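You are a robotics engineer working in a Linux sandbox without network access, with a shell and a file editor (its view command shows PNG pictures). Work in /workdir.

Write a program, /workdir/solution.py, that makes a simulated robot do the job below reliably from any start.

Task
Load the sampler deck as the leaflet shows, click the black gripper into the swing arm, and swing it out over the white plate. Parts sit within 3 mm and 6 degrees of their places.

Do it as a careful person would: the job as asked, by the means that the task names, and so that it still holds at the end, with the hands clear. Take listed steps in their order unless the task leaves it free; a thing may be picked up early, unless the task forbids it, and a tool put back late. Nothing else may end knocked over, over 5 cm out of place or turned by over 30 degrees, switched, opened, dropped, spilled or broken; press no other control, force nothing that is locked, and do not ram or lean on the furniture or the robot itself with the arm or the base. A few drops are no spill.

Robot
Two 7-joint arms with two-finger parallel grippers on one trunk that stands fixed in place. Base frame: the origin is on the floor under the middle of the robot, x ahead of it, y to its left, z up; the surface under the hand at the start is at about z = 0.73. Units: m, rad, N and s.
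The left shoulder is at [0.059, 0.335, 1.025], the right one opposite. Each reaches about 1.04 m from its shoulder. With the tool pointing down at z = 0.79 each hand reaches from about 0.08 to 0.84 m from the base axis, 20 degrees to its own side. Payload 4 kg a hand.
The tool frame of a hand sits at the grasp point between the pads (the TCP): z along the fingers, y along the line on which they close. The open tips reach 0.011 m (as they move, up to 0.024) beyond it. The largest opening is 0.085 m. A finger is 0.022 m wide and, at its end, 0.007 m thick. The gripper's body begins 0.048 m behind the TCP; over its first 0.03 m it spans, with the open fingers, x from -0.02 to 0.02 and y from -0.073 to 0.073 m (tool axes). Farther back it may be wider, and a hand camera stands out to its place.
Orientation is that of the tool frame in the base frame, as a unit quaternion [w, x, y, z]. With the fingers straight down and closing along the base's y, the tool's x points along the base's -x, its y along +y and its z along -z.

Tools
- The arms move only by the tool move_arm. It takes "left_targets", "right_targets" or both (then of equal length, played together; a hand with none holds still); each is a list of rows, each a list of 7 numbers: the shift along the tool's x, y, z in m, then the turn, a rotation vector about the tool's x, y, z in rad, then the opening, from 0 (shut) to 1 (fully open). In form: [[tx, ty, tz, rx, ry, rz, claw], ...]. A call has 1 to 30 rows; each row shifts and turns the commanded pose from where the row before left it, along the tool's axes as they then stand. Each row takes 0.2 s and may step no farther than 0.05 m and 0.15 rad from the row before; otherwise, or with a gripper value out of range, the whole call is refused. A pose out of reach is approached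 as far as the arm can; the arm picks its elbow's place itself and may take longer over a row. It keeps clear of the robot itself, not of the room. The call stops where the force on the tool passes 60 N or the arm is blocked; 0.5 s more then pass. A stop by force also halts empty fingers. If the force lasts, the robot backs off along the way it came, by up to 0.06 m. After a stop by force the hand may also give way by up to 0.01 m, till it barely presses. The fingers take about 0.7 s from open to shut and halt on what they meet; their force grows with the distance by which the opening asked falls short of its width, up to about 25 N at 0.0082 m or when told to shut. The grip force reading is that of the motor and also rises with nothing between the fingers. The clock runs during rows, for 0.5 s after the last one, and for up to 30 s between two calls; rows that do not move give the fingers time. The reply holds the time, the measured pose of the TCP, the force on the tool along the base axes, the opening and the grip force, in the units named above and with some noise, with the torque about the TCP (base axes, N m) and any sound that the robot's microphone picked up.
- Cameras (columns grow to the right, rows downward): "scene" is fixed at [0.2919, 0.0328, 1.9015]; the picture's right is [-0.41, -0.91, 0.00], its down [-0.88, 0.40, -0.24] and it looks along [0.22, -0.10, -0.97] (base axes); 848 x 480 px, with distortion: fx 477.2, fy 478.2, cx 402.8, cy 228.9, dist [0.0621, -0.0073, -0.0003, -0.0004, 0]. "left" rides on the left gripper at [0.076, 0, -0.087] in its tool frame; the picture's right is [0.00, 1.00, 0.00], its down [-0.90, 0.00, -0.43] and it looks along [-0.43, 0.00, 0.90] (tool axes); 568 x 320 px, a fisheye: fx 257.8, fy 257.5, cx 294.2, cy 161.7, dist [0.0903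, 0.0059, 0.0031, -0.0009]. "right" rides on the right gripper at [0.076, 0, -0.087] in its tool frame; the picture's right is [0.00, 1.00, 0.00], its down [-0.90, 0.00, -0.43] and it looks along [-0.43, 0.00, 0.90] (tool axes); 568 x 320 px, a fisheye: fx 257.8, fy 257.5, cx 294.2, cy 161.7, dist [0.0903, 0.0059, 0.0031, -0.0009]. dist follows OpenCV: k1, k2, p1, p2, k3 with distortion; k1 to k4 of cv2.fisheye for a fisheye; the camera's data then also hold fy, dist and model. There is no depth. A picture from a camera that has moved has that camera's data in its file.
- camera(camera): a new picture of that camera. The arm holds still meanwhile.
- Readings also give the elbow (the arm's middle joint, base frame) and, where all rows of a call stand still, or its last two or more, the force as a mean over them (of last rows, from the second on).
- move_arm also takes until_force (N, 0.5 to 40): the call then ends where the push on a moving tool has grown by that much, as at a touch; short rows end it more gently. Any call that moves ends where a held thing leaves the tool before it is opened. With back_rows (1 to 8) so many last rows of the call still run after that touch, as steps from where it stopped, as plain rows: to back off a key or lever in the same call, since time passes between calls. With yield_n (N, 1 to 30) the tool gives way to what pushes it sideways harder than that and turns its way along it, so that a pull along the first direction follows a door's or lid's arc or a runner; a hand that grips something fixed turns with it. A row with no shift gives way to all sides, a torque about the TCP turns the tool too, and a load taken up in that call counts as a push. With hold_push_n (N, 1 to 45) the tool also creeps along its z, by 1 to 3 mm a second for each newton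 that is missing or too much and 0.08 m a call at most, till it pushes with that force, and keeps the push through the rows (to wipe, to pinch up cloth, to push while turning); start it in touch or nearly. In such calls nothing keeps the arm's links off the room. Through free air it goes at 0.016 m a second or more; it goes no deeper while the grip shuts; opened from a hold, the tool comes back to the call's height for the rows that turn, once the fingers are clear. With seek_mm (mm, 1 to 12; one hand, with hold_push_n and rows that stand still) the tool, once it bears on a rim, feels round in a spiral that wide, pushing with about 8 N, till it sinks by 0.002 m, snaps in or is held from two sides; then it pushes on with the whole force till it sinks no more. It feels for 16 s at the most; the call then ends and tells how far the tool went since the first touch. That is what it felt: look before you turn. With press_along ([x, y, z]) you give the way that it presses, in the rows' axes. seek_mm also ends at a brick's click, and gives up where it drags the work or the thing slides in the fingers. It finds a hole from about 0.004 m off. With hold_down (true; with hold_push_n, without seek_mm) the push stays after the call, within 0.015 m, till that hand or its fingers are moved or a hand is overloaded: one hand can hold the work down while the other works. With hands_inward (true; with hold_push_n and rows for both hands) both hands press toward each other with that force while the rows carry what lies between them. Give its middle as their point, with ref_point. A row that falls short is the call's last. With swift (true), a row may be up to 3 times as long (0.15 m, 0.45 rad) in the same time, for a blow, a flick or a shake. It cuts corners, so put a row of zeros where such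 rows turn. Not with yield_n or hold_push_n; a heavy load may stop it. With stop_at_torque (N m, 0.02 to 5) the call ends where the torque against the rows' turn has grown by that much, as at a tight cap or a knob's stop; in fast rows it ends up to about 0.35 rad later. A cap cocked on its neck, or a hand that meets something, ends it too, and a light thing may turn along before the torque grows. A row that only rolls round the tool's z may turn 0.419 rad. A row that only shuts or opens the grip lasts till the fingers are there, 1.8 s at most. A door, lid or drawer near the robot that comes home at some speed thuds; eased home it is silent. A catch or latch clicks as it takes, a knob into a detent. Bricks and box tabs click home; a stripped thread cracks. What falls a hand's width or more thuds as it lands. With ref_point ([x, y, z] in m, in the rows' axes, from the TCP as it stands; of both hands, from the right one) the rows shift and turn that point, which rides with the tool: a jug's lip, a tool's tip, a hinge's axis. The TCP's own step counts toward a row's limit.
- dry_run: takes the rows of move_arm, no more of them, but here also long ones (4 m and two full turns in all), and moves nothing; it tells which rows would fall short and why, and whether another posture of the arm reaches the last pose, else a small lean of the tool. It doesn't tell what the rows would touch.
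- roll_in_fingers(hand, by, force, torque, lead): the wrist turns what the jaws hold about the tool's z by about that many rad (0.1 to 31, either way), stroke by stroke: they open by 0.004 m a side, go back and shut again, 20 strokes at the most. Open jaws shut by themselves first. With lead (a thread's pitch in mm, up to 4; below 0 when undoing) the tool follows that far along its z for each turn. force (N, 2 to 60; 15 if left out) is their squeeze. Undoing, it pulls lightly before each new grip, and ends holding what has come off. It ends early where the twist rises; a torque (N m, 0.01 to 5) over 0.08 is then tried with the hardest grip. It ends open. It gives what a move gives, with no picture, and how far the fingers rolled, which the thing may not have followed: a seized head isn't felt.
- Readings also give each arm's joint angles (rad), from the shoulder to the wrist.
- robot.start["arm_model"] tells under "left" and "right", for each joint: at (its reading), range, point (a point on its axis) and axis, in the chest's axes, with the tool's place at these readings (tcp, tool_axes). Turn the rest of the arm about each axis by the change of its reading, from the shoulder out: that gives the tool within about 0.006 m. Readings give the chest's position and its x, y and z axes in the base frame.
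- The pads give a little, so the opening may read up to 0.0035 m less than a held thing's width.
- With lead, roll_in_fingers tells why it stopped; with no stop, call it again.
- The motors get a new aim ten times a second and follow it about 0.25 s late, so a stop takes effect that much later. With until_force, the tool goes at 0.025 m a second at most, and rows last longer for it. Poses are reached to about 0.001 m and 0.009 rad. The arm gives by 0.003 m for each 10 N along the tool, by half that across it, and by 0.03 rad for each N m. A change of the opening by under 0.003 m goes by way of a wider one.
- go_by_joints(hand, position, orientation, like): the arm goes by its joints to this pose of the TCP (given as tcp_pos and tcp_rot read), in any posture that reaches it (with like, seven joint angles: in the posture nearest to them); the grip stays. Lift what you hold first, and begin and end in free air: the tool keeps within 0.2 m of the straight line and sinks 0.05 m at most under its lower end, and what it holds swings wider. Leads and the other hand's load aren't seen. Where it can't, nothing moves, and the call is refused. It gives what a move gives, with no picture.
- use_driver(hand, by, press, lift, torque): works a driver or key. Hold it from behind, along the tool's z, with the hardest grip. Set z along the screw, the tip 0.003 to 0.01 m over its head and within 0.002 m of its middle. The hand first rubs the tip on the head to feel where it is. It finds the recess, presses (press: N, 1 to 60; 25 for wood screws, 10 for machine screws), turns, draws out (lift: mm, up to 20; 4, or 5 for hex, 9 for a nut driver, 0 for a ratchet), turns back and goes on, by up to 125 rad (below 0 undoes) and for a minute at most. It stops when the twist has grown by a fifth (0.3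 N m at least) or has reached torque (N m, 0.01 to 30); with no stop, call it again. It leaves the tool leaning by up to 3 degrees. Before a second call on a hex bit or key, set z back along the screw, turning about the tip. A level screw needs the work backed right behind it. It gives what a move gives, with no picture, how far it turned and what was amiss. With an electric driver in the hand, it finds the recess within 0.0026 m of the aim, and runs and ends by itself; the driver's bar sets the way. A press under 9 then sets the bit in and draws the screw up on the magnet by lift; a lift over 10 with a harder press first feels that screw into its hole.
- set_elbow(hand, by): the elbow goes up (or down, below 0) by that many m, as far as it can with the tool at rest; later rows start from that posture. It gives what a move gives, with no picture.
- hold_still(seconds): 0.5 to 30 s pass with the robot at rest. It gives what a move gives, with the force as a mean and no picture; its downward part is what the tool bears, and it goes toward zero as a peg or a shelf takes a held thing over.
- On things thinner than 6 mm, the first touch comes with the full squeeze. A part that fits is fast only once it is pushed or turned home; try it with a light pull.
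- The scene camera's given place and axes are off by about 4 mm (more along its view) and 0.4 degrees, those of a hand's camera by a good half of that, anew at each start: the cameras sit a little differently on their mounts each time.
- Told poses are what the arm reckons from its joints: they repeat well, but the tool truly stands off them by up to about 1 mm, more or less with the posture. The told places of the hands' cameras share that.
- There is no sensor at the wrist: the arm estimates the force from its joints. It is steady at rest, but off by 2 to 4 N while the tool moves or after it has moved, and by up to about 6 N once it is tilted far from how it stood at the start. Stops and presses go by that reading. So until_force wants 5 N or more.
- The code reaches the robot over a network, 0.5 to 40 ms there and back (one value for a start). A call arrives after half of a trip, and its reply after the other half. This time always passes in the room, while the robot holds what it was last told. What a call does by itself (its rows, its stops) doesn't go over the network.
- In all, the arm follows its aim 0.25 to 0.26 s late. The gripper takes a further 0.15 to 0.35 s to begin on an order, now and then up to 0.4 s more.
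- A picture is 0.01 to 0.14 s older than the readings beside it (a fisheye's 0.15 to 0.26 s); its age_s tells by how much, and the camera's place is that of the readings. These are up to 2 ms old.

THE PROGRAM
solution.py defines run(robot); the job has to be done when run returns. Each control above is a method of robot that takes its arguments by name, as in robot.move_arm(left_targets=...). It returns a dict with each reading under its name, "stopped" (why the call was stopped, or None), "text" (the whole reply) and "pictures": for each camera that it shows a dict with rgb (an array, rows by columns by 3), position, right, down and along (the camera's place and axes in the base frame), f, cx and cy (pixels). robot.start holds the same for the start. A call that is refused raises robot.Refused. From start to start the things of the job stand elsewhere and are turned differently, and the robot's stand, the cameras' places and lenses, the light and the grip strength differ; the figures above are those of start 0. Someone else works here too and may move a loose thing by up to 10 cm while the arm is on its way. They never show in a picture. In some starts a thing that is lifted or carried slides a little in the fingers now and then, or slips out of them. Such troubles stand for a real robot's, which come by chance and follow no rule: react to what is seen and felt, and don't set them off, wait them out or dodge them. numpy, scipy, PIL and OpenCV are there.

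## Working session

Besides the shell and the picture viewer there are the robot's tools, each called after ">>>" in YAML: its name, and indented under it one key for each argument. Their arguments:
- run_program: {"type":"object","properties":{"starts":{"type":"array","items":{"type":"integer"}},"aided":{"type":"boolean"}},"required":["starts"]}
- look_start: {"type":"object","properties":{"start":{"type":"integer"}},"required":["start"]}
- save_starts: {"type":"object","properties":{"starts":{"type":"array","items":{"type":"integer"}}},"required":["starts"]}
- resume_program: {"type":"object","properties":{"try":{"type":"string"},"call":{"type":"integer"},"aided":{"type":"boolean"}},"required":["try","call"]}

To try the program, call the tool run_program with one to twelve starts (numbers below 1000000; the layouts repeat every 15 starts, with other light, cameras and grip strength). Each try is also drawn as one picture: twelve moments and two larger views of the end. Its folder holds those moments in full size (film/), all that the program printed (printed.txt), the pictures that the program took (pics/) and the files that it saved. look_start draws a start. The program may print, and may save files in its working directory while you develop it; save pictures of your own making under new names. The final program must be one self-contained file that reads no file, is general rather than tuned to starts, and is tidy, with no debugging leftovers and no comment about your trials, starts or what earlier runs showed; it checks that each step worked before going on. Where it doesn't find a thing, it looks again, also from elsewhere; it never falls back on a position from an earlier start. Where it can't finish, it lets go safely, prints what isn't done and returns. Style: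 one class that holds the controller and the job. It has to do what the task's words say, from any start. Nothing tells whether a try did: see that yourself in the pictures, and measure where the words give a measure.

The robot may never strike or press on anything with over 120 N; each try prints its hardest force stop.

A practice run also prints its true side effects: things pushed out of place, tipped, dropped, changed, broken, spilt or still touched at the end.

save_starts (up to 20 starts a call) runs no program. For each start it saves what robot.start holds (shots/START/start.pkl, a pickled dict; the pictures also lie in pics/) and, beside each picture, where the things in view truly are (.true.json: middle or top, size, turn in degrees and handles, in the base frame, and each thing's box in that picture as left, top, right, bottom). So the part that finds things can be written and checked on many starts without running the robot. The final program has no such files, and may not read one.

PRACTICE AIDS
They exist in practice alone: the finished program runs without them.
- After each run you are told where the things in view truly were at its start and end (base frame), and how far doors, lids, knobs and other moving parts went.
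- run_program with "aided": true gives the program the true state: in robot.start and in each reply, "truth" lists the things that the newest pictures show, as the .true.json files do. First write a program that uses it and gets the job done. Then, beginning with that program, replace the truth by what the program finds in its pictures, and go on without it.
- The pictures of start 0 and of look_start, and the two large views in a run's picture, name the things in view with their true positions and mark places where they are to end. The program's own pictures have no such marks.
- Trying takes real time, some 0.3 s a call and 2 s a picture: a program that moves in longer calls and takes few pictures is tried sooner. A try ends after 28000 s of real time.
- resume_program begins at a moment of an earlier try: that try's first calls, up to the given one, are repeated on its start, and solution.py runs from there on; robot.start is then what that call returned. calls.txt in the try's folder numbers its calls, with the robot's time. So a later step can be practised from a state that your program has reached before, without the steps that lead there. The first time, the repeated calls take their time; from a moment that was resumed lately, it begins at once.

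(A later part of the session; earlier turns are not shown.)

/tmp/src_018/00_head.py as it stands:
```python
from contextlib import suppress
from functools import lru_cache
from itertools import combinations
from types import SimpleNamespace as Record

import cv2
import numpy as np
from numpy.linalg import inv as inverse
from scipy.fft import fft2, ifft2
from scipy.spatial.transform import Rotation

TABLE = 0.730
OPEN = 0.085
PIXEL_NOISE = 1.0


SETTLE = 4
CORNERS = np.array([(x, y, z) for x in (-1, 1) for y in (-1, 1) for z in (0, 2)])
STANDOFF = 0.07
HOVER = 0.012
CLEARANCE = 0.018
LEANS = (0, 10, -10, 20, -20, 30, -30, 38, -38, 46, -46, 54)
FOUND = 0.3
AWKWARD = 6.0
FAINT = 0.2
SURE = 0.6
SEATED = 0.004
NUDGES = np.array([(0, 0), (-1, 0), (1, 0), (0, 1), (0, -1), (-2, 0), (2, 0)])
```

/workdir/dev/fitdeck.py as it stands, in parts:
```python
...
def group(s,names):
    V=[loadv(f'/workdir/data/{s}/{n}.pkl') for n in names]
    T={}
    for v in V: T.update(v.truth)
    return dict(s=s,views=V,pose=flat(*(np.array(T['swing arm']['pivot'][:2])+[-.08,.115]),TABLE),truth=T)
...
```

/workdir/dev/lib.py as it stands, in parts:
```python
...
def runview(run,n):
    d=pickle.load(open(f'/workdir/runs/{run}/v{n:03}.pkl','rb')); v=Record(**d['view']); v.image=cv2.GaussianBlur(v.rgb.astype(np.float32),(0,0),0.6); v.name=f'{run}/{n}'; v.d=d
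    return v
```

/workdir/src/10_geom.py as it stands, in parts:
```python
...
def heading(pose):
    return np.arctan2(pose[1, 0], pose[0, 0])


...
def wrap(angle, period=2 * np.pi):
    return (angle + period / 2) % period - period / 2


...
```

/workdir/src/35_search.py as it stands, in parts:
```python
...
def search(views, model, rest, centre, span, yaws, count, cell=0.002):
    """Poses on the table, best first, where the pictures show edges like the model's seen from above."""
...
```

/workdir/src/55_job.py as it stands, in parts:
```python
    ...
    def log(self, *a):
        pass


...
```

```bash
cd /workdir && cat src/50_robot.py
```

```text
# ---------------------------------------------------------------- the job

class Unfinished(Exception):
    """A step of the job can't be done."""


class Setback(Exception):
    """An attempt went wrong and has to be made anew."""


class DeckLoader:
    """Finds the parts, loads the sampler deck, mounts the gripper and swings it over the plate."""

    def __init__(self, robot):
        self.robot = robot
        self.station = {hand: np.array([0, 0, 0, side * (np.pi - robot.start[hand + "_joint angles"][6]), 0, 0])
                        for hand, side in SIDE.items()}
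        self.opening = {hand: OPEN for hand in SIDE}
        self.mount = {hand: np.eye(4) for hand in SIDE}
        self.white = {hand: np.ones(3) for hand in SIDE}
        self.handicap = {hand: 0.0 for hand in SIDE}
        self.poses = {}
        self.seated = []
        self.doubts = {name: 0 for name in PARTS}
        self.strays = []
        self.heard = ""
        self.load = None
        self.note(robot.start)

    # ------------------------------------------------------------ moving

    def note(self, reply):
        self.reply = reply
        self.heard += str(reply.get("heard", ""))
        for hand in SIDE:
            self.station[hand] = pose_station(told_tool(reply, hand), self.station[hand][3])

    def tool(self, hand):
        return station_pose(self.station[hand])

    def station_for(self, hand, pose):
        return pose_station(pose, self.station[hand][3])

    def move(self, paths, still=0, step=0.047, **options):
        """Leads hands through lists of stations, then rests for some rows. Tells whether nothing stopped them."""
        tracks = {hand: interpolate([self.station[hand], *path], step) for hand, path in paths.items()}
        count = max(map(len, tracks.values())) + still
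        tracks = {hand: [self.station[hand], *track, *[track[-1]] * (count - len(track))] for hand, track in tracks.items()}
        for first in range(0, count, 30):
            pieces = {hand: track[first:first + 31] for hand, track in tracks.items()}
            rows = {hand + "_targets": tool_rows(piece, self.opening[hand]) for hand, piece in pieces.items()}
            reply = self.robot.move_arm(**rows, **options)
            arrived = not reply["stopped"]
            for hand, piece in pieces.items():
                misses = [pose_distance(station_pose(station), told_tool(reply, hand)) for station in piece]
                self.station[hand] = piece[np.argmin(misses)]
                arrived = arrived and misses[-1] < 0.02
            self.note(reply)
            if not arrived:
                return False
        return True

    def press(self, hand, station, step):
        """Moves gently to a station; one stop may be noise in the force, a second one is a touch."""
        return any(self.move({hand: [station]}, step=step, until_force=force) for force in (8, 10))

    def set_fingers(self, hand, opening):
        self.opening[hand] = opening
        self.move({hand: []}, still=6)

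    def travel(self, hand, goal, still=SETTLE):
        """Leads a hand, with what it holds, round all known things to a station."""
        sag = posture(hand, self.station[hand]).elbow - self.reply[hand + "_elbow"][2]
        if sag > 0.025 and not self.load:
            self.note(self.robot.set_elbow(hand=hand, by=float(sag)))
        points = hand_points(round(max(self.opening[hand], self.reply[hand + "_opening"]), 3))[::2]
        if self.load:
            outline = self.load.part.points
            points = np.r_[points, apply(inverse(self.load.hold), np.r_[outline, outline - (0, 0, 0.008)])]
        path = route(hand, self.station[hand], goal, points, self.solids() + [TABLE_TOP], 0 if self.load else CRUISE)
        if path is None or not self.move({hand: path}, still):
            self.handicap[hand] += 1
            raise Setback("the way was barred")

    def park(self, hand):
        station = np.array([0.41, 0.56 * SIDE[hand], 1.0, np.pi * SIDE[hand], 0, 0])
        if np.linalg.norm(self.station[hand] - station) > 0.05:
            self.travel(hand, station, still=0)

    def draw_back(self, hand):
        self.move({hand: [within_reach(hand, self.station_for(hand, backed(self.tool(hand))))]}, SETTLE, 0.02)

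    def let_go(self, hand, opening):
        self.load = None
        self.set_fingers(hand, opening)
        self.draw_back(hand)

    # ------------------------------------------------------------ looking

    def view_of(self, hand, picture):
        view = make_view(picture, hand, self.tool(hand), self.reply[hand + "_opening"])
        view.pose, view.white = view.told @ self.mount[hand], self.white[hand]
        return view

    def look(self, hand):
        return self.view_of(hand, self.robot.camera(camera=hand)["pictures"][hand])

    def look_with_both(self, left, right):
        self.move({"left": [left], "right": [right]}, still=SETTLE)
        return [self.look(hand) for hand in SIDE]

    def look_around(self, point, distance=0.3):
        """Pictures of a place from three sides, taken by the hand that is nearer."""
        hand = "left" if point[1] > 0 else "right"
        with suppress(Setback):
            self.park(OTHER[hand])
        self.opening[hand] = OPEN
        views = []
        for yaw, lean_x, lean_y in ((115, 10, 0), (180, 0, 0), (245, 10, 0)):
            with suppress(Setback):
                self.travel(hand, viewpoint(hand, point, distance, SIDE[hand] * yaw, lean_x, lean_y))
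            views.append(self.look(hand))
        return views

    def survey(self, turn=0):
        """Pictures of the whole table, with both hands turned by some degrees from their usual way."""
        views = []
        for x, y, lean in ((-0.19, 0.13, 0), (0, 0.13, 20), (0.17, 0.13, 35), (0.17, -0.09, 35), (0, -0.09, 20),
                           (-0.19, -0.09, 0)):
            views += self.look_with_both(*(viewpoint(hand, self.on_deck((x, y + 0.24 * side, 0)), 0.38, (180 + turn) * side, lean)
                                           for hand, side in SIDE.items()))
        return views

    def on_deck(self, points):
        return apply(self.poses["deck"], points)

    def solids(self, *without):
        """The solids of everything known, except the named things."""
        things = [(model, self.poses["deck"] @ pose) for model, pose in FIXTURES]
        things += [(MODELS[name], pose) for name, pose in self.poses.items() if name not in without]
        return [solid for thing in things for solid in placed_solids(*thing)]

    def goal(self, name):
        return self.poses[PARTS[name].base] @ PARTS[name].place

    def register(self, view, others=()):
        """Corrects a view by the deck and what is seated on it; returns the correction."""
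        fixed = scene([(MODELS[name], self.poses[name]) for name in ("deck", "swing arm", *self.seated)])
        fit = fit_pose([view], fixed, np.eye(4), (0.001,) * 3 + (0.004,) * 3, (4, 2.5, 1.5), others, axes=view.tool)
        correction = inverse(fit.pose)
        view.pose, view.tool = correction @ view.pose, correction @ view.tool
        return correction

    # ------------------------------------------------------------ finding things

    def find_deck(self):
        views = [self.view_of(hand, self.robot.start["pictures"][hand]) for hand in SIDE]
        for x, y in ((0.6, 0.0), (0.6, 0.15), (0.6, -0.15), (0.45, 0.0), (None, None)):
            guesses = search(views, DECK, np.eye(4), (0.6, 0), (0.35, 0.55), np.radians(np.arange(-21, 22, 1.5)), 3, 0.003)
            fits = [fit_pose(views, DECK, guess.pose, (0.01, 0.01, 0, 0, 0, 0.03)) for guess in guesses]
            best = max(fits, key=lambda fit: fit.agreement, default=None)
            if best and best.agreement > 0.38:
                self.poses["deck"] = best.pose
                return
            if x is not None:
                views = self.look_with_both(*(viewpoint(hand, (x, y + 0.15 * side, TABLE), 0.42, 180 * side, 15)
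                                              for hand, side in SIDE.items()))
        raise Unfinished("the deck was not found")

    def calibrate(self, views):
        """Fits the deck's place and the way both cameras sit on their mounts to all the pictures at once."""
        start = self.poses["deck"]

        def unpack(x):
            return start @ flat(x[0], x[1], 0, x[2]), {"left": frame(x[3:6], x[6:9]), "right": frame(x[9:12], x[12:])}

        def errors(x):
            deck, mount = unpack(x)
            return np.concatenate([edge_errors(match, deck, match.view.told @ mount[match.view.hand]) for match in matches])

        x = np.zeros(15)
        sigma = np.array([0.01, 0.01, 0.03] + 2 * ([0.002] * 3 + [0.004] * 3))
        for reach in (7, 5, 3, 2, 1.5):
            matches = [m for m in (match_edges(view, DECK, self.poses["deck"], reach) for view in views) if m]
            x = robust_solve(errors, np.concatenate([match.weight for match in matches]), x, sigma, 0.6 * reach)
            self.poses["deck"], self.mount = unpack(x)
            for view in views:
                view.pose = view.told @ self.mount[view.hand]
        table = self.on_deck([(x, y, 0) for x in np.arange(-0.3, 0.13, 0.02) for y in np.arange(-0.42, 0.45, 0.02)
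                              if abs(x) > 0.12 or abs(y) > 0.19])
        for hand in SIDE:
            self.white[hand] = white_balance([view for view in views if view.hand == hand], table)
        for view in views:
            view.white = self.white[view.hand]

    def find_leaflet(self, views):
        feet = search(views, LEAFLET, np.eye(4), self.on_deck((0.18, -0.05, 0))[:2], (0.07, 0.12),
                      np.radians(np.arange(-12, 13, 1.5)), 1, 0.003)
        for foot in feet:
            near = nearest_views(views, foot.pose, 8)
            fits = [fit_pose(near, LEAFLET, foot.pose @ flat(0, y), (0.005, 0.02, 0, 0, 0, 0.02), (9, 5, 2.5, 1.5))
                    for y in np.arange(-0.135, 0.14, 0.015)]
            self.poses["leaflet"] = max(fits, key=lambda fit: fit.agreement).pose

    def find_swing_arm(self, views):
        """Finds the angle of the swing arm, by the gripper too once that is in it."""
        pivot = self.poses["deck"] @ flat(*PIVOT, 0, -np.pi / 2)
        mounted = "black gripper" in self.seated
        model = scene([(SWING_ARM, np.eye(4))] + [(MODELS["black gripper"], PARTS["black gripper"].place)] * mounted)
        near, others = nearest_views(views, pivot, 6), self.solids("swing arm", *["black gripper"] * mounted)
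        fits = [fit_pose(near, model, pivot @ flat(0, 0, 0, -angle), (0, 0, 0, 0, 0, 0.1), others=others)
                for angle in np.radians(np.arange(0, 91, 5))]
        self.poses["swing arm"] = max(fits, key=lambda fit: fit.agreement).pose
        if mounted:
            self.poses["black gripper"] = self.goal("black gripper")

    def find_parts(self, views):
        """Looks for the parts that are not yet known, standing anywhere on the table."""
        for name in SEARCH_ORDER:
            if name not in self.poses:
                fit = locate(views, PARTS[name], self.on_deck((0.02, 0.02, 0))[:2], (0.38, 0.52), self.solids())
                self.log("note", name, "found %.2f" % fit.merit)
                if fit.merit > FOUND:
                    self.poses[name] = fit.pose

    def find_all(self):
        self.find_deck()
        views = []
        for yaw, lean in ((90, -15), (270, 15)):
            views += self.look_with_both(viewpoint("left", self.on_deck((-0.04, 0.15, 0)), 0.3, yaw, 10, lean),
                                         viewpoint("right", self.on_deck((-0.04, -0.15, 0)), 0.3, yaw - 360, 10, lean))
        views += self.survey()
        self.calibrate(views)
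        self.find_leaflet(views)
        self.find_swing_arm(views)
        self.find_parts(views)
        for turn in (50, -50):
            if not set(PARTS) <= set(self.poses):
                self.find_parts(self.survey(turn))
        missing = [name for name in PARTS if name not in self.poses]
        if missing:
            raise Unfinished("not found: " + ", ".join(missing))

    def notice_strays(self, view):
        """Notes the loose parts that have left their places in a picture; tells whether there are any."""
        for name in PARTS:
            if name in self.poses and name not in self.seated + self.strays and self.doubts[name] < 3:
                if is_gone(view, PARTS[name], self.poses[name], self.solids(name, "deck")):
                    self.log("note", name, "STRAY")
                    self.doubts[name] += 1
                    self.strays.append(name)
        return bool(self.strays)

    def find_astray(self, name, views, centre, span):
        """Looks for a part on its place, then standing or lying on the table or the deck."""
        part, others = PARTS[name], self.solids()
        best = fit_resting(nearest_views(views, self.goal(name)), part, self.goal(name), self.solids("deck"))
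        for rest in resting_ways(part):
            for level, area in ((0, (centre, span)), (DECK_TOP, (self.poses["deck"][:2, 3], DECK_SIZE / 2))):
                if best.merit < SURE and (stands(rest) or way_up(part, rest)):
                    fit = locate(views, part, *area, others, moved(rest, (0, 0, level)))
                    if fit.merit > 0:
                        loose = fit_resting(nearest_views(views, fit.pose), part, fit.pose, self.solids("deck"), 0.06)
                        fit = loose if loose.merit > fit.merit + 0.1 else fit
                        fit.merit *= 1 if stands(rest) else 0.8
                        best = best_of([best, fit])
        self.log("astray", name, best)
        if best.merit > FOUND:
            self.poses[name] = best.pose
        return name in self.poses

    def find_again(self, name, last):
        """Looks for a part round the place where it was last, then all over the table."""
        self.strays = [other for other in self.strays if other != name]
        self.poses.pop(name, None)
        if self.find_astray(name, self.look_around((*last[:2], TABLE)), last[:2], (0.17, 0.17)):
            return
        for turn in (0, 50):
            for hand in SIDE:
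                self.park(hand)
            if self.find_astray(name, self.survey(turn), self.on_deck((0.02, 0.02, 0))[:2], (0.38, 0.52)):
                return
        raise Unfinished(f"the {name} was lost")
```

```bash
cd /workdir && cat src/00_head.py src/20_models.py src/25_parts.py
```

```text
from contextlib import suppress
from functools import lru_cache
from itertools import combinations, permutations
from types import SimpleNamespace as Record

import cv2
import numpy as np
from numpy.linalg import inv as inverse
from scipy.fft import fft2, ifft2
from scipy.spatial import ConvexHull
from scipy.spatial.transform import Rotation

TABLE = 0.730
OPEN = 0.085
PIXEL_NOISE = 1.0


SETTLE = 4
CORNERS = np.array([(x, y, z) for x in (-1, 1) for y in (-1, 1) for z in (0, 2)])
STANDOFF = 0.07
HOVER = 0.012
CLEARANCE = 0.018
LEANS = (0, 10, -10, 20, -20, 30, -30, 38, -38, 46, -46, 54)
CRUISE = 0.89
FOUND = 0.3
AWKWARD = 6.0
FAINT = 0.2
SURE = 0.6
SEATED = 0.004
NUDGES = np.array([(0, 0), (-1, 0), (1, 0), (0, 1), (0, -1), (-2, 0), (2, 0)])


# ---------------------------------------------------------------- the robot's hand

def tip_reach(opening):
    """How far the finger tips stand beyond the TCP at an opening."""
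    return np.sqrt(0.057 ** 2 - (opening / 2 - 0.0045) ** 2) - 0.0322


def finger_outlines(opening):
    """Corner points of the convex pieces of the gripper, in the tool frame."""
    inner, tip = opening / 2, tip_reach(opening)
    sections = [(0.012, [(inner, tip), (inner + 0.008, tip), (inner, tip - 0.039), (inner + 0.008, tip - 0.039)]),
                (0.009, [(inner + 0.007, tip - 0.002), (inner + 0.015, tip - 0.008), (inner + 0.015, tip - 0.04),
                         (inner + 0.007, tip - 0.04)]),
                (0.020, [(inner + 0.002, tip - 0.040), (inner + 0.012, tip - 0.037), (0.022, -0.085), (0.004, -0.08)]),
                (0.015, [(inner + 0.01, tip - 0.04), (inner + 0.033, tip - 0.044), (0.07, -0.085), (0.02, -0.085)])]
    pieces = [np.array([(x, side * y, z) for y, z in outline for x in (-half, half)])
              for half, outline in sections for side in (-1, 1)]
    return pieces + [np.array([(x, y, z) for x in (-0.02, 0.02) for y in (-0.04, 0.04) for z in (-0.062, -0.085)])]


@lru_cache
def hand_points(opening):
    """Points all over the gripper, its camera and the wrist, in the tool frame."""
    def box(xs, half, zs):
        return np.array([(x, y, z) for x in xs for y in (-half, half) for z in zs])

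    pieces = finger_outlines(opening) + [box((-0.056, -0.03), 0.016, (-0.078, -0.13)), box((0.063, 0.1), 0.013, (-0.08, -0.12)),
                                         box((0.035, 0.084), 0.045, (-0.123, -0.175))]
    points = [np.linspace(a, b, int(np.linalg.norm(a - b) / 0.009) + 2) for piece in pieces for a, b in combinations(piece, 2)]
    points += [np.c_[circle(0.08 if z > -0.25 else 0.1), np.full(24, z)] for z in np.arange(-0.088, -0.36, -0.016)]
    points = np.concatenate(points)
    return points[np.unique((points / (0.006, 0.004, 0.006)).round(), axis=0, return_index=True)[1]]


# ---------------------------------------------------------------- the things of the job
# Each thing has its origin under its middle and its long side along x. Places are given in the deck's frame.

DECK_SIZE = np.array([0.210, 0.350])
DECK_TOP = 0.012
PIVOT = (0.080, -0.115)
SLOT_X = -0.030
SLOTS = {"tip rack": (0.135, 0.100, 0.050), "tube block": (0.066, 0.112, 0.034), "blue trough": (0.010, 0.100, 0.028),
         "orange trough": (-0.042, 0.100, 0.028), "assay plate": (-0.115, 0.108, 0.054)}
RINGS = {"waste cup": (0.072, 0.125, 0.053), "dye vial": (0.072, 0.040, 0.037)}
SOCKET = (0.074, 0, 0.130)
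PEG = (0.036, 0, 0.081)
PEG_ARM_TOP = 0.0877


def deck_shape():
    pieces = [prism(rectangle(*DECK_SIZE), 0, DECK_TOP)]
    profile = np.array([(0, 0), (0.004, 0), (0.004, 0.0057), (0.002, 0.0057), (0, 0.003)])
    for y, length, width in SLOTS.values():
        for side in (1, -1):
            stops = [(side * (length / 2 + 0.001), 0, np.pi * (side < 0), 0.58 * width)]
            stops += [(end * (length / 2 - 0.012), side * (width / 2 + 0.001), side * np.pi / 2, 0.013) for end in (1, -1)]
            for dx, dy, yaw, span in stops:
                pose = flat(SLOT_X + dx, y + dy, DECK_TOP, yaw) @ frame(rotation=(np.pi / 2, 0, 0))
                pieces.append(prism(profile, -span / 2, span / 2, pose, tone=1, creases=False))
    for x, y, diameter in RINGS.values():
        pieces.append(prism(circle(diameter, x, y), DECK_TOP, DECK_TOP + 0.007, tone=1, creases=False))
    return shape(*pieces, prism(circle(0.034, *PIVOT), DECK_TOP, 0.106, creases=False))


def holes(columns, rows, pitch_x, pitch_y, diameter, height, corners=8):
    return [mark(circle(diameter, (i - (columns - 1) / 2) * pitch_x, (j - (rows - 1) / 2) * pitch_y, corners), height, tone=1)
            for i in range(columns) for j in range(rows)]


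def leaflet_shape(width):
    """A card that leans back, with its foot along y and the wedge under it."""
    across = frame(rotation=(np.pi / 2, 0, 0))
    lean = frame(rotation=(0, np.radians(-58), 0))
    wedge = prism(np.array([(0, 0), (0.193, 0), (0.166, 0.265)]), -width / 2, width / 2, across)
    card = mark(rectangle(0.311, width, 0.1565), 0, lean, tone=-1)
    return Record(edges=card.edges, solids=[wedge], corners=wedge.corners)


def block(x_range, y_range, height):
    middle, size = np.mean([x_range, y_range], 1), np.ptp([x_range, y_range], axis=1)
    return shape(prism(rectangle(*size, *middle), 0, height)), np.eye(4)


DECK = deck_shape()
LEAFLET = leaflet_shape(0.42)
TABLE_TOP = prism(rectangle(3, 3), TABLE - 0.1, TABLE)
SWING_ARM = shape(prism(circle(0.038), 0.106, 0.134), prism(rectangle(0.044, 0.022, 0.04), 0.109, 0.128, creases=False),
                  prism(rectangle(0.0245, 0.0245, SOCKET[0]), 0.107, SOCKET[2]),
                  mark(rectangle(0.012, 0.012, SOCKET[0]), SOCKET[2], tone=1))
FIXTURES = [(shape(prism(rectangle(0.044, 0.044), 0, 0.007), prism(rectangle(0.025, 0.025), 0, 0.091)), flat(-0.09, -0.235)),
            block((0.145, 0.185), (0.219, 0.351), 0.024), block((-0.228, -0.142), (0.465, 0.7), 0.12),
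            block((-0.14, -0.02), (0.525, 0.7), 0.12), block((-0.1, 0.09), (-0.57, -0.435), 0.03),
            block((-0.08, 0.09), (-0.7, -0.57), 0.08), block((0.39, 0.5), (-0.8, 0.8), 0.3),
            (LEAFLET, flat(0.105, 0.715)), (LEAFLET, flat(0.165, -0.68))]


def grip(width, middle, floor, turn=0, cost=0.0, along=0.0, leans=LEANS):
    """A way to hold a part: across a width, aimed at a point in it, with the finger tips kept above a floor."""
    return Record(width=width, aim=flat(along, 0, middle, np.radians(turn)), depth=middle - floor, cost=cost,
                  leans=np.radians(leans))


def long_grips(width, length, middle, floor, high_floor):
    """Grips across a long part: best deep and in its middle, at need shallow or toward an end."""
    return [grip(width, middle + (level - floor) / 2, level, 0, shallow + 3 * abs(share), share * (length / 2 - 0.01))
            for level, shallow in ((floor, 0), (high_floor, 2.5)) for share in (0, 0.5, -0.5, 1, -1)]


def handle(width, axis, z, x=0.0):
    """A place at which a toppled part can be gripped along one of its axes."""
    return Record(width=width, axis=np.eye(3)[axis], point=np.array([x, 0, z]))


def box_handles(length, width, height):
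    return [handle(size, axis, height / 2, end * (length / 2 - 0.018))
            for axis, size in ((1, width), (2, height)) for end in (0, 1, -1)]


def part(pieces, grips, handles, place, turns=(0, 180), hue=None, saturation=0.25, base="deck", depth=0.007):
    """A loose thing of the job.

    Its place is given in the frame of its base, where it sinks by depth into what guides it. It looks the same
    at each of the turns about its axis. Hue and least saturation are those of its last piece.
    """
    model = shape(*pieces)
    body = pieces[-1].corners
    return Record(model=model, grips=grips, handles=handles, place=place, turns=np.radians(turns), round=len(turns) > 2,
                  hue=hue, saturation=saturation, base=base, depth=depth,
                  core=body.mean(0) + 0.6 * (body - body.mean(0)), points=np.r_[model.corners, model.edges[::3, :3]])


def slot(name):
    return flat(SLOT_X, SLOTS[name][0], DECK_TOP)


def trough(name, hue):
    return part([mark(bevelled(0.094, 0.0223, 0.0012), 0.0426, tone=1),
                 prism(bevelled(0.099, 0.0276, 0.002), 0.001, 0.0426, creases=False)],
                long_grips(0.028, 0.100, 0.028, 0.014, 0.031), box_handles(0.100, 0.028, 0.043), slot(name), hue=hue)


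def tube(hole, hue):
    return part([prism(circle(0.016), 0.0018, 0.054, creases=False), prism(circle(0.018), 0.054, 0.0648)],
                [grip(0.018, 0.059, 0.044), grip(0.018, 0.060, 0.055, cost=2, leans=LEANS[:5])],
                [handle(0.016, 0, 0.034), handle(0.065, 2, 0.0325)],
                flat(0.027 * hole, 0, 0.004), ALL_ROUND, hue, base="tube block", depth=0.026)


ALL_ROUND = range(0, 360, 15)
PARTS = {
    "waste cup": part([mark(circle(0.0374), 0.055, tone=1), prism(circle(0.044), 0, 0.055)],
                      [grip(0.044, 0.040, 0.026), grip(0.044, 0.050, 0.043, cost=2, leans=LEANS[:7])],
                      [handle(0.044, 0, 0.030), handle(0.055, 2, 0.0275)],
                      flat(*RINGS["waste cup"][:2], DECK_TOP), ALL_ROUND, 44),
    "dye vial": part([prism(circle(0.021), 0.0485, 0.0615, creases=False),
                      unseen(prism(circle(0.0272), 0, 0.041, creases=False), 0.022)],
                     [grip(0.028, 0.032, 0.020), grip(0.021, 0.055, 0.043, cost=0.3)],
                     [handle(0.028, 0, 0.027), handle(0.062, 2, 0.031)],
                     flat(*RINGS["dye vial"][:2], DECK_TOP), ALL_ROUND, 20, 0.12),
    "tube block": part([*holes(4, 1, 0.027, 0, 0.0164, 0.030, 16), prism(rectangle(0.112, 0.034), 0.0005, 0.030)],
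                       long_grips(0.034, 0.112, 0.020, 0.008, 0.020), box_handles(0.112, 0.034, 0.030),
                       slot("tube block")),
    "blue trough": trough("blue trough", 222),
    "orange trough": trough("orange trough", 24),
    "tip rack": part([*holes(10, 4, 0.009, 0.009, 0.0039, 0.055, 6), prism(rectangle(0.095, 0.045), 0.040, 0.0426),
                      unseen(prism(rectangle(0.087, 0.033), 0.040, 0.0545)), prism(rectangle(0.099, 0.049), 0, 0.040)],
                     long_grips(0.050, 0.100, 0.029, 0.017, 0.031), box_handles(0.100, 0.050, 0.055), slot("tip rack")),
    "purple tube": tube(1.5, 269),
    "green tube": tube(0.5, 137),
    "yellow tube": tube(-0.5, 48),
    "red tube": tube(-1.5, 2),
    "assay plate": part([*holes(8, 4, 0.0125, 0.0115, 0.007, 0.0178), prism(rectangle(0.1083, 0.0543), 0.001, 0.0178)],
                        long_grips(0.054, 0.108, 0.011, 0.0035, 0.0136), box_handles(0.108, 0.054, 0.018),
                        slot("assay plate")),
    "plate cover": part([prism(rectangle(0.0306, 0.0072), 0.0085, 0.0208),
                         prism(bevelled(0.1134, 0.0595, 0.0017), 0.0006, 0.0085, creases=False)],
                        [grip(0.008, 0.017, 0.0115), grip(0.032, 0.017, 0.0115, 90, 1.0),
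                         *long_grips(0.059, 0.113, 0.006, 0.002, 0.002)[1:5]],
                        [], flat(0, 0, 0.0102), hue=206, saturation=0.05, base="assay plate"),
    "black gripper": part([*(mark(circle(0.007, x, 0, 8), 0.105, tone=-1) for x in (-0.009, 0.009)),
                           *(prism(rectangle(0.014, 0.004, 0, y), 0, 0.032) for y in (-0.032, 0.032)),
                           prism(rectangle(0.020, 0.0696), 0.032, 0.0395),
                           prism(rectangle(0.031, 0.022, 0.0315), PEG[2], PEG_ARM_TOP),
                           prism(rectangle(0.0114, 0.0114, PEG[0]), 0.065, PEG[2]), prism(rectangle(0.0324, 0.0324), 0.040, 0.104)],
                          [grip(0.034, 0.084, 0.068), grip(0.034, 0.084, 0.068, 180, 1.5),
                           grip(0.034, 0.098, 0.091, 90, 1.0), grip(0.034, 0.098, 0.091, 270, 1.0)],
                          [handle(0.034, 0, 0.046), handle(0.034, 1, 0.062), handle(0.034, 1, 0.084)],
                          flat(SOCKET[0] + PEG[0], 0, SOCKET[2] - PEG[2], np.pi), (0,), base="swing arm", depth=0.016),
}
MODELS = {"deck": DECK, "leaflet": LEAFLET, "swing arm": SWING_ARM, **{name: part.model for name, part in PARTS.items()}}
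BEAM_GRIPS = [grip(0.023, 0.119, 0.108, turn, along=0.042) for turn in (0, 180)]
BEAM_OPENING = 0.04
SEARCH_ORDER = ("waste cup", "blue trough", "orange trough", "tip rack", "assay plate", "black gripper", "tube block",
                "purple tube", "green tube", "yellow tube", "red tube", "dye vial", "plate cover")
```

```bash
cd /workdir && sed -n 214,228p runs/021_start47/calls.txt | cut -c1-300; ls runs/021_start47/pics | tail -40; ls runs/021_start47/film; cat dev/pv.py dev/zv.py dev/exp.py
```

```text
214 416.5 s move_arm
215 416.5 s camera
216 417.8 s move_arm
217 420.1 s move_arm
218 422.0 s move_arm
219 424.9 s move_arm
220 427.0 s move_arm
221 429.9 s move_arm
222 436.3 s move_arm
223 436.3 s camera
224 437.8 s move_arm
225 440.6 s move_arm
226 441.2 s move_arm
227 442.0 s move_arm
228 444.1 s move_arm
348_left.json
348_left.png
349_right.json
349_right.png
351_left.json
351_left.png
352_right.json
352_right.png
354_left.json
354_left.png
355_right.json
355_right.png
358_left.json
358_left.png
359_right.json
359_right.png
364_left.json
364_left.png
365_right.json
365_right.png
367_left.json
367_left.png
368_right.json
368_right.png
370_left.json
370_left.png
371_right.json
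371_right.png
373_left.json
373_left.png
374_right.json
374_right.png
376_left.json
376_left.png
377_right.json
377_right.png
379_left.json
379_left.png
380_right.json
380_right.png
00_0s.png
01_28s.png
02_82s.png
03_112s.png
04_144s.png
05_188s.png
06_240s.png
07_304s.png
08_376s.png
09_476s.png
10_594s.png
11_708s.png
import sys; exec(open('/workdir/dev/lib.py').read())
run=sys.argv[1]; ims=[]
for n in sys.argv[2:]:
    v=runview(run,int(n)); im=v.rgb.copy(); cv2.putText(im,n,(3,14),0,.5,(255,255,0),1); ims.append(im)
save('/workdir/v/a.png',tile(ims,min(len(ims),2 if len(ims)<=4 else 3)))
import sys; exec(open('/workdir/dev/lib.py').read())
run=sys.argv[1]; x0,y0,w,h=map(int,sys.argv[2].split(',')); ims=[]
for n in sys.argv[3:]:
    v=runview(run,int(n)); k=400/h; im=cv2.resize(v.rgb[y0:y0+h,x0:x0+w],None,fx=k,fy=k,interpolation=cv2.INTER_CUBIC); cv2.putText(im,n,(3,14),0,.5,(255,255,0),1); ims.append(im)
save('/workdir/v/a.png',tile(ims,min(len(ims),max(1,int(1500/(w*400/h))))))

def run(robot):
    d=DeckLoader(robot); d.opening['right']=0.044
    d.station['right'][3]=-np.pi
    home=d.station['right'].copy()
    def tr():
        r=robot.camera(camera='scene'); return [(t['centre'],t['yaw'],t['tilt']) for t in r['truth'] if t['name']=='plate gripper']
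    for up,step in ((0,0.015),(0.03,0.047),(0.02,0.047),(0.012,0.047),(0.006,0.047),(0,0.047)):
        g=np.array([0.4341,0.2006,0.8407+up,-1.6076,0,0])
        d.move({'right':[g]},4,step); h=d.heard
        d.move({'right':[shifted(g,(0,0,0.12)),home]},4)
        t=tr(); print(up,step,h,t)
        if t and t[0][2]>3: break
```

```bash
cd /workdir && cat dev/lib.py dev/hooks.py dev/ps.py; python dev/ps.py 021_start47 70; python dev/pv.py 021_start47 70 71 72 84
```

```text
import sys,pickle,glob,json,os,time
exec(''.join(open(f).read() for f in sorted(glob.glob('/workdir/src/*.py'))))
np.set_printoptions(precision=4,suppress=True,linewidth=160)
def tool_of(r,h):
    q=r[h+'_tcp_rot']; return frame(r[h+'_tcp_pos'],Rotation.from_quat([*q[1:],q[0]]).as_matrix())
def loadv(f):
    d=pickle.load(open(f,'rb')); r=d['r']; p=d['pic']
    n=os.path.basename(f); h=d.get('hand') or ('left' if n[0] in 'th' else 'right')
    tool=make_view(p).told@inverse(frame([.0758,0,-.0865],[-0.3485,-0.3485,1.5428]))
    v=make_view(p,h,tool,d.get('opening',OPEN)); v.truth={t['name']:t for t in d.get('truth') or []}; v.name=os.path.basename(f)[:-4]
    return v
def save(f,im): cv2.imwrite(f,np.ascontiguousarray(im[:,:,::-1]))
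def overlay(v,items,sc=4,box=None,reach=2,size=None,mask=False):
    ms=[m for m in (match_edges(v,s,T,reach) for s,T in items) if m]
    uv=np.concatenate([m.target-m.offset[:,None]*m.across for m in ms]) if ms else np.array([[284,160.]])
    if size:
        c=(uv.min(0)+uv.max(0))/2; sc=min(size/(np.ptp(uv,axis=0).max()+16),10); o=c-size/sc/2; wh=(size,size)
    else: o=np.zeros(2); wh=(int(v.rgb.shape[1]*sc),int(v.rgb.shape[0]*sc))
    rgb=v.rgb.copy()
    if mask: rgb[~v.clear,0]=200
    im=cv2.warpAffine(rgb,np.float32([[sc,0,-o[0]*sc],[0,sc,-o[1]*sc]]),wh,flags=cv2.INTER_CUBIC)
    for m in ms:
        p=m.target-m.offset[:,None]*m.across
        for a,w,of in zip(p,m.weight,m.offset):
            cv2.circle(im,tuple(((a-o)*sc*16).astype(int)),18,(0,255,0) if w>.3 and abs(of)<.8 else (255,0,255),-1,cv2.LINE_AA,4)
    cv2.putText(im,getattr(v,'name',''),(3,14),0,.5,(255,255,0),1)
    return im
def tile(ims,cols):
    ims=list(ims)
    while len(ims)%cols: ims.append(ims[0]*0)
    return np.vstack([np.hstack(ims[i:i+cols]) for i in range(0,len(ims),cols)])
def rectify(v,T,w,h,res):
    u=(np.arange(int(round(w/res)))+.5)*res-w/2; t=h/2-(np.arange(int(round(h/res)))+.5)*res
    P=apply(T,np.stack([*np.meshgrid(u,t),np.zeros((len(t),len(u)))],-1)); uv=project(v,P).astype(np.float32)
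    return cv2.remap(v.rgb,uv[...,0],uv[...,1],cv2.INTER_CUBIC)
def grid(im,res,step=0.01):
    im=im.copy(); h,w=im.shape[:2]; ov=im.copy()
    for i in range(-80,81):
        c=(255,0,255) if i%5==0 else (0,255,255)
        x=int(round(w/2+i*step/res-.5)); y=int(round(h/2+i*step/res-.5))
        cv2.line(ov,(x,0),(x,h),c,1); cv2.line(ov,(0,y),(w,y),c,1)
    return cv2.addWeighted(im,0.7,ov,0.3,0)
MOUNTS=pickle.load(open('/workdir/dev/mounts.pkl','rb'))
def cal(f,s):
    v=loadv(f); m=MOUNTS[s][1][v.hand]; v.pose=v.told@frame(m[:3],m[3:]); return v
def loadset(s):
    d=pickle.load(open(f'/workdir/set/{s}.pkl','rb')); V=[]
    for i,(p,h,tool,op) in enumerate(d['rec']):
        v=make_view(p,h,tool,op); v.pose=v.told@d['mount'][h]; v.name=f'{s}/{i}'; V.append(v)
    return Record(views=V,truth=d['truth'],deck=d['deck'],mount=d['mount'],s=s)
def mosaic(V,T,w,h,res):
    u=(np.arange(int(round(w/res)))+.5)*res-w/2; t=h/2-(np.arange(int(round(h/res)))+.5)*res
    P=apply(T,np.stack([*np.meshgrid(u,t),np.zeros((len(t),len(u)))],-1)); best=np.zeros(P.shape[:2]); im=np.zeros(P.shape,np.uint8)
    for v in V:
        uv=project(v,P); q=unit(v.pose[:3,3]-P)[...,2]*in_sight(v,uv); m=q>best; best[m]=q[m]; im[m]=lookup(v.rgb,uv)[m]
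    return im
TN=lambda n:{'black gripper':'plate gripper'}.get(n,n.replace(' tube',' cryo tube'))
def tpose(n,T):
    t=T[TN(n)]; a=np.radians(t['yaw'])
    if n=='black gripper': return flat(*t['centre'][:2],TABLE,a)@flat(-.0155,0)
    return flat(*t['centre'][:2],TABLE,a+np.pi/2)
def perr(n,pose,true):
    e=np.linalg.norm((pose-true)[:2,3])*1000
    a=0 if PARTS[n].round else np.degrees(abs(wrap(heading(pose)-heading(true),2*np.pi/len(PARTS[n].turns))))
    return e,a
def balance(d):
    g=apply(d.deck,[(x,y,0) for x in np.arange(-.3,.13,.02) for y in np.arange(-.42,.45,.02) if abs(x)>.12 or abs(y)>.19])
    for h in SIDE:
        w=white_balance([v for v in d.views[:16] if v.hand==h],g)
        for v in d.views:
            if v.hand==h: v.white=w
    return d
def runview(run,n):
    d=pickle.load(open(f'/workdir/runs/{run}/v{n:03}.pkl','rb')); v=Record(**d['view']); v.image=cv2.GaussianBlur(v.rgb.astype(np.float32),(0,0),0.6); v.name=f'{run}/{n}'; v.d=d
    return v


import pickle, time, traceback
def _mm(x): return np.round(np.asarray(x)*1000,1).tolist()
def _diff(a,b,axes=None):
    R=np.eye(3) if axes is None else axes[:3,:3]; o=b[:3,3] if axes is None else axes[:3,3]; d=a@inverse(b)
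    return f"{_mm(R.T@(apply(d,o)-o))} {np.round(np.degrees(R.T@Rotation.from_matrix(d[:3,:3]).as_rotvec()),1).tolist()}"
_TN=lambda n:{'black gripper':'plate gripper'}.get(n,n.replace(' tube',' cryo tube'))
class Dev(DeckLoader):
    def __init__(s,robot):
        s.f=open('log.txt','w'); s.j=open('joints.txt','w'); s.n=0; s.hand='left'; s.truth={}; s.fresh={}; s.calls=0; s.extra=None
        class R:
            start=robot.start; Refused=robot.Refused
            def __getattr__(_,k):
                def call(**kw):
                    r=getattr(robot,k)(**kw); s.calls+=1
                    if r.get('truth') is not None and k=='camera':
                        s.fresh={t['name']:t for t in r['truth']}; s.truth.update(s.fresh)
                    if r.get('stopped') and 'as much as was asked' not in r['stopped']: s.say('    STOP',r['stopped'][:200])
                    if r.get('heard'): s.say('    HEARD',r['heard'])
                    odd=[x[:230] for x in r['text'].split('\n') if any(w in x.lower() for w in('sound','reach','sank','heard'))]
                    if odd and k!='dry_run': s.say('   ',k,odd)
                    if 'left_joint angles' in r: print(s.calls,k,*(x for h in SIDE for x in (r[h+'_tcp_pos'],r[h+'_joint angles'],r[h+'_elbow'])),file=s.j,flush=True)
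                    return r
                return call
        super().__init__(R())
    def say(s,*a): print(f"[{s.calls} {s.reply['time_s']:.0f}s]",*a,file=s.f,flush=True)
    def look(s,hand):
        v=super().look(hand); s.n+=1; s.hand=hand
        pickle.dump(dict(view={k:x for k,x in vars(v).items() if k!='image'},poses=s.poses,seated=s.seated,truth=s.truth,fresh=s.fresh,extra=s.extra),open(f'v{s.n:03}.pkl','wb')); return v
    def true(s,name,pose,axes=None):
        t=s.fresh.get(_TN(name))
        if not t: return ''
        c=PARTS[name].model.corners; c=apply(pose,(c.min(0)+c.max(0))/2); R=np.eye(3) if axes is None else axes[:3,:3]
        return f"TRUE-est {np.round((t['centre']-c)@R*1000).astype(int).tolist()} tilt {t['tilt']}"
    def log(s,kind,name,*a):
        h=s.hand; r=s.reply; F=f"F{r[h+'_wrist_force']} op{r[h+'_opening']} g{r[h+'_grip_force']}"
        if kind=='plan':
            p=a[0]; s.extra=(name,vars(p.grip),p.hold); s.say('=====',name,p.hand,'w',p.grip.width,'turn',round(np.degrees(heading(p.grip.aim))),'final' if p.final else 'RELAY','lean %.0f cost %.1f'%(np.degrees(np.arccos(np.clip(-p.hold[2,2],-1,1)))*np.sign(p.hold[2,0]),p.cost),_mm([p.take.opening,p.leave.opening]))
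        elif kind in('take','held','inspect'): s.say(kind,name[:9] if kind=='inspect' else '',f'v{s.n}',_diff(a[0].pose,*a[1:]),'agr %.2f m %.2f n%d'%(a[0].agreement,getattr(a[0],'merit',-1),a[0].count),s.true(name,a[0].pose,*a[2:]))
        elif kind=='astray': f=a[0]; s.say(kind,name,'m %.2f'%f.merit,_mm(f.pose[:3,3]),'up %.2f'%f.pose[2,2],s.true(name,f.pose))
        elif kind=='grip': s.say(kind,F)
        elif kind=='align': s.say(kind,_mm(a[0]),'reg',_diff(a[1]@a[2].tool,a[2].tool))
        elif kind=='seat': s.say(kind,_mm(a[0]),F)
        else: s.say(kind,name,*a)
def run(robot):
    d=Dev(robot)
    try: d.run()
    except Exception: print(traceback.format_exc()[-400:]); d.say(traceback.format_exc()[-900:])
"""poses vs truth at a view: ps.py RUN n"""
import sys; exec(open('/workdir/dev/lib.py').read())
v=runview(sys.argv[1],int(sys.argv[2]))
for n,p in v.d['poses'].items():
    s=f'{n:14} {np.round(p[:3,3],3)} yaw {np.degrees(heading(p)):.0f}'
    if n in PARTS and TN(n) in v.d['truth']:
        e,a=perr(n,p,tpose(n,v.d['truth'])); s+=f'  err {e:.1f} {a:.0f}'
    print(s)
deck           [ 0.575 -0.06   0.73 ] yaw -0
leaflet        [ 0.748 -0.066  0.73 ] yaw 0
swing arm      [ 0.655 -0.175  0.73 ] yaw -89
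waste cup      [0.647 0.065 0.742] yaw -0  err 0.6 0
dye vial       [ 0.647 -0.02   0.742] yaw -0  err 0.8 0
tube block     [0.545 0.007 0.742] yaw -0  err 0.6 0
blue trough    [ 0.545 -0.049  0.742] yaw -0  err 0.2 0
orange trough  [ 0.545 -0.102  0.742] yaw 0  err 0.3 0
tip rack       [0.545 0.076 0.742] yaw 0  err 1.1 0
purple tube    [0.585 0.007 0.746] yaw -0  err 1.1 0
green tube     [0.559 0.007 0.746] yaw -0  err 1.0 0
yellow tube    [0.532 0.007 0.746] yaw -0  err 0.4 0
red tube       [0.505 0.007 0.746] yaw -0  err 0.9 0
assay plate    [ 0.544 -0.175  0.742] yaw -0  err 0.6 0
plate cover    [ 0.544 -0.174  0.752] yaw -0  err 0.7 0
```

View /workdir/v/a.png

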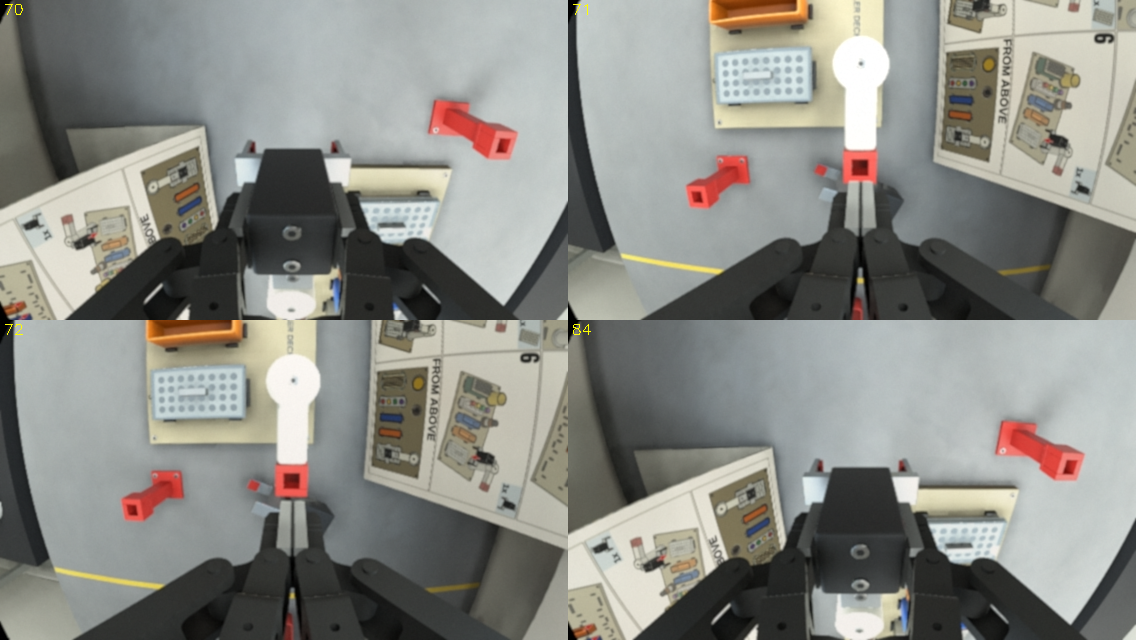

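```bash
cd /workdir && cat > dev/t23.py <<'E'
import sys; exec(open('/workdir/dev/lib.py').read())
for run in sys.argv[1:]:
  for r in sorted(glob.glob(f'/workdir/runs/{run}*')):
    r=os.path.basename(r); L=open(f'/workdir/runs/{r}/log.txt').read()
    if '===== black' not in L: continue
    import re
    tail=L[L.index('===== black'):]
    m=re.search(r'held  v(\d+).*\n.*align',tail)
    if not m: continue
    v=runview(r,int(m.group(1))); P=v.d['poses']; T=v.d['truth']
    seat=re.search(r'seat (.*)',tail)
    print(r,'deck yaw %.2f arm-deck %.2f'%(np.degrees(heading(P['deck'])),np.degrees(wrap(heading(P['swing arm'])-heading(P['deck'])+np.pi/2))), seat and seat.group(1))
    if r.endswith('47') and run=='021':
        for k,t in T.items(): print('   ',k,t)
E
python dev/t23.py 014 015 016 017 018 021 | cut -c1-260
```

```text
015_start1 deck yaw 0.06 arm-deck 0.18 [-0.2, 0.5, 0.9, -2.8, 0.8, 3.7] F[0.0, 3.9, 5.8] op0.034 g20.7
015_start4 deck yaw 0.01 arm-deck -0.13 [0.3, 0.3, 1.3, 4.8, 3.2, 7.9] F[-1.7, 0.9, 2.4] op0.0339 g36.9
016_start5 deck yaw 0.06 arm-deck -0.16 [0.0, -0.0, 1.7, 1.3, 0.1, -0.5] F[0.1, -0.6, 2.9] op0.034 g35.6
016_start6 deck yaw 0.04 arm-deck 0.12 [-0.3, 0.2, 2.0, -1.9, 1.3, 0.6] F[0.5, -1.1, 2.5] op0.0339 g34.6
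016_start7 deck yaw 0.01 arm-deck 0.24 [-0.8, 0.1, 5.7, -1.9, 3.7, 1.6] F[1.0, -3.2, -4.5] op0.034 g40.9
016_start8 deck yaw 0.04 arm-deck 0.15 [0.5, -1.1, 1.7, -0.7, -3.0, 2.1] F[-1.0, -2.5, 4.7] op0.0341 g31.0
017_start39 deck yaw 0.10 arm-deck 0.00 [-0.0, -0.2, 2.3, -2.7, 4.1, 7.3] F[-2.2, 0.8, 4.7] op0.034 g29.5
017_start42 deck yaw -0.07 arm-deck -1.11 [0.5, 1.3, 2.2, -7.5, -1.0, 3.3] F[2.2, 2.2, 5.2] op0.034 g24.0
017_start43 deck yaw -0.02 arm-deck -0.13 [0.3, -0.1, 1.8, 5.4, -2.3, 2.7] F[-2.3, 1.4, 4.6] op0.034 g30.7
017_start44 deck yaw 0.08 arm-deck -0.40 [0.4, -0.3, 2.3, 3.0, -0.4, -2.1] F[-1.8, 0.8, 4.7] op0.034 g25.9
018_start40 deck yaw -0.00 arm-deck 0.33 [0.4, -0.2, 3.3, -2.7, 0.7, -4.2] F[-0.7, -2.4, 3.6] op0.0341 g33.8
018_start47 deck yaw -0.00 arm-deck 0.55 [-0.8, -0.3, 5.4, -2.3, 6.8, 2.5] F[-3.8, -2.6, 7.3] op0.0339 g21.5
021_start40 deck yaw 0.00 arm-deck 0.29 [-0.1, -0.6, 3.7, 1.0, 2.1, -2.2] F[1.5, -1.4, 4.1] op0.0341 g33.6
021_start41 deck yaw -0.10 arm-deck 0.06 [-0.1, -0.5, 2.0, -3.5, -3.4, 1.4] F[-4.6, -0.7, 3.3] op0.034 g21.6
021_start45 deck yaw 0.01 arm-deck 0.12 [-0.2, 0.3, 1.7, 5.2, 4.5, 1.9] F[-2.3, 3.6, 5.6] op0.0341 g43.8
021_start46 deck yaw -0.05 arm-deck -0.21 [-0.3, 0.3, 2.0, -0.9, 2.0, 7.4] F[-0.2, 3.1, 2.3] op0.034 g40.8
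021_start47 deck yaw -0.03 arm-deck 0.66 [0.6, -0.5, 6.9, -1.5, 4.5, 6.9] F[-3.0, -3.4, 9.9] op0.0339 g21.9
    tip rack {'name': 'tip rack', 'centre': [0.545, 0.075, 0.769], 'size': [0.05, 0.1, 0.055], 'yaw': 90.0, 'tilt': 0, 'foot_top_z': [0.742, 0.797]}
    tube block {'name': 'tube block', 'centre': [0.545, 0.006, 0.757], 'size': [0.034, 0.112, 0.03], 'yaw': 90.0, 'tilt': 0, 'foot_top_z': [0.742, 0.772]}
    blue trough {'name': 'blue trough', 'centre': [0.545, -0.049, 0.763], 'size': [0.028, 0.1, 0.042], 'yaw': -90.0, 'tilt': 0, 'foot_top_z': [0.742, 0.784]}
    orange trough {'name': 'orange trough', 'centre': [0.545, -0.102, 0.763], 'size': [0.028, 0.1, 0.042], 'yaw': 90.0, 'tilt': 0, 'foot_top_z': [0.742, 0.784]}
    assay plate {'name': 'assay plate', 'centre': [0.545, -0.175, 0.751], 'size': [0.054, 0.108, 0.018], 'yaw': -90.0, 'tilt': 0, 'foot_top_z': [0.742, 0.76]}
    plate cover {'name': 'plate cover', 'centre': [0.545, -0.174, 0.763], 'size': [0.059, 0.113, 0.022], 'yaw': 90.0, 'tilt': 0, 'foot_top_z': [0.752, 0.774]}
    dye vial {'name': 'dye vial', 'centre': [0.647, -0.021, 0.773], 'size': [0.028, 0.028, 0.062], 'yaw': -153.0, 'tilt': 0, 'foot_top_z': [0.742, 0.804]}
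    waste cup {'name': 'waste cup', 'centre': [0.647, 0.065, 0.77], 'size': [0.044, 0.044, 0.055], 'yaw': 165.0, 'tilt': 0, 'foot_top_z': [0.742, 0.797]}
    red cryo tube {'name': 'red cryo tube', 'centre': [0.505, 0.006, 0.778], 'size': [0.018, 0.018, 0.065], 'yaw': -170.0, 'tilt': 0, 'foot_top_z': [0.746, 0.811]}
    yellow cryo tube {'name': 'yellow cryo tube', 'centre': [0.532, 0.007, 0.778], 'size': [0.018, 0.018, 0.065], 'yaw': 115.0, 'tilt': 0, 'foot_top_z': [0.746, 0.811]}
    green cryo tube {'name': 'green cryo tube', 'centre': [0.559, 0.006, 0.778], 'size': [0.018, 0.018, 0.065], 'yaw': -90.0, 'tilt': 0, 'foot_top_z': [0.746, 0.811]}
    purple cryo tube {'name': 'purple cryo tube', 'centre': [0.586, 0.006, 0.778], 'size': [0.018, 0.018, 0.065], 'yaw': 6.0, 'tilt': 0, 'foot_top_z': [0.746, 0.811]}
    plate gripper {'name': 'plate gripper', 'centre': [0.655, -0.268, 0.858], 'size': [0.064, 0.07, 0.104], 'yaw': 91.0, 'tilt': 0, 'foot_top_z': [0.806, 0.91]}
    swing arm {'name': 'swing arm', 'centre': [0.655, -0.2, 0.849], 'handles': [[0.655, -0.217, 0.848]], 'moves': 'turns', 'axis': [0.0, 0.0, -1.0], 'pivot': [0.655, -0.175, 0.86], 'now': 0.0, 'shut_open': [0.0, 90.0]}
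    cryo tube stand {'name': 'cryo tube stand', 'centre': [0.74, 0.225, 0.742], 'size': [0.132, 0.04, 0.024], 'yaw': -90.0, 'tilt': 0, 'foot_top_z': [0.73, 0.754]}
    roller {'name': 'roller', 'centre': [0.495, -0.501, 0.742], 'size': [0.016, 0.016, 0.024], 'yaw': -90.0, 'tilt': 0, 'foot_top_z': [0.73, 0.754]}
    green fitting {'name': 'green fitting', 'centre': [0.398, 0.53, 0.736], 'size': [0.014, 0.014, 0.04], 'yaw': 0.0, 'tilt': 90, 'foot_top_z': [0.727, 0.745]}
    blue fitting {'name': 'blue fitting', 'centre': [0.361, 0.518, 0.736], 'size': [0.014, 0.014, 0.04], 'yaw': 0.0, 'tilt': 90, 'foot_top_z': [0.727, 0.745]}
    deck leaflet {'name': 'deck leaflet', 'centre': [0.844, -0.068, 0.863], 'size': [0.42, 0.193, 0.265], 'yaw': -90.0, 'tilt': 0, 'foot_top_z': [0.73, 0.995]}
    scrap tray {'name': 'scrap tray', 'centre': [0.605, -0.545, 0.744], 'size': [0.085, 0.11, 0.028], 'yaw': -90.0, 'tilt': 0, 'foot_top_z': [0.73, 0.758]}
021_start48 deck yaw 0.06 arm-deck -0.38 [0.2, 0.0, 2.3, -0.1, 0.9, 7.6] F[2.4, 2.9, 5.3] op0.034 g39.0
```

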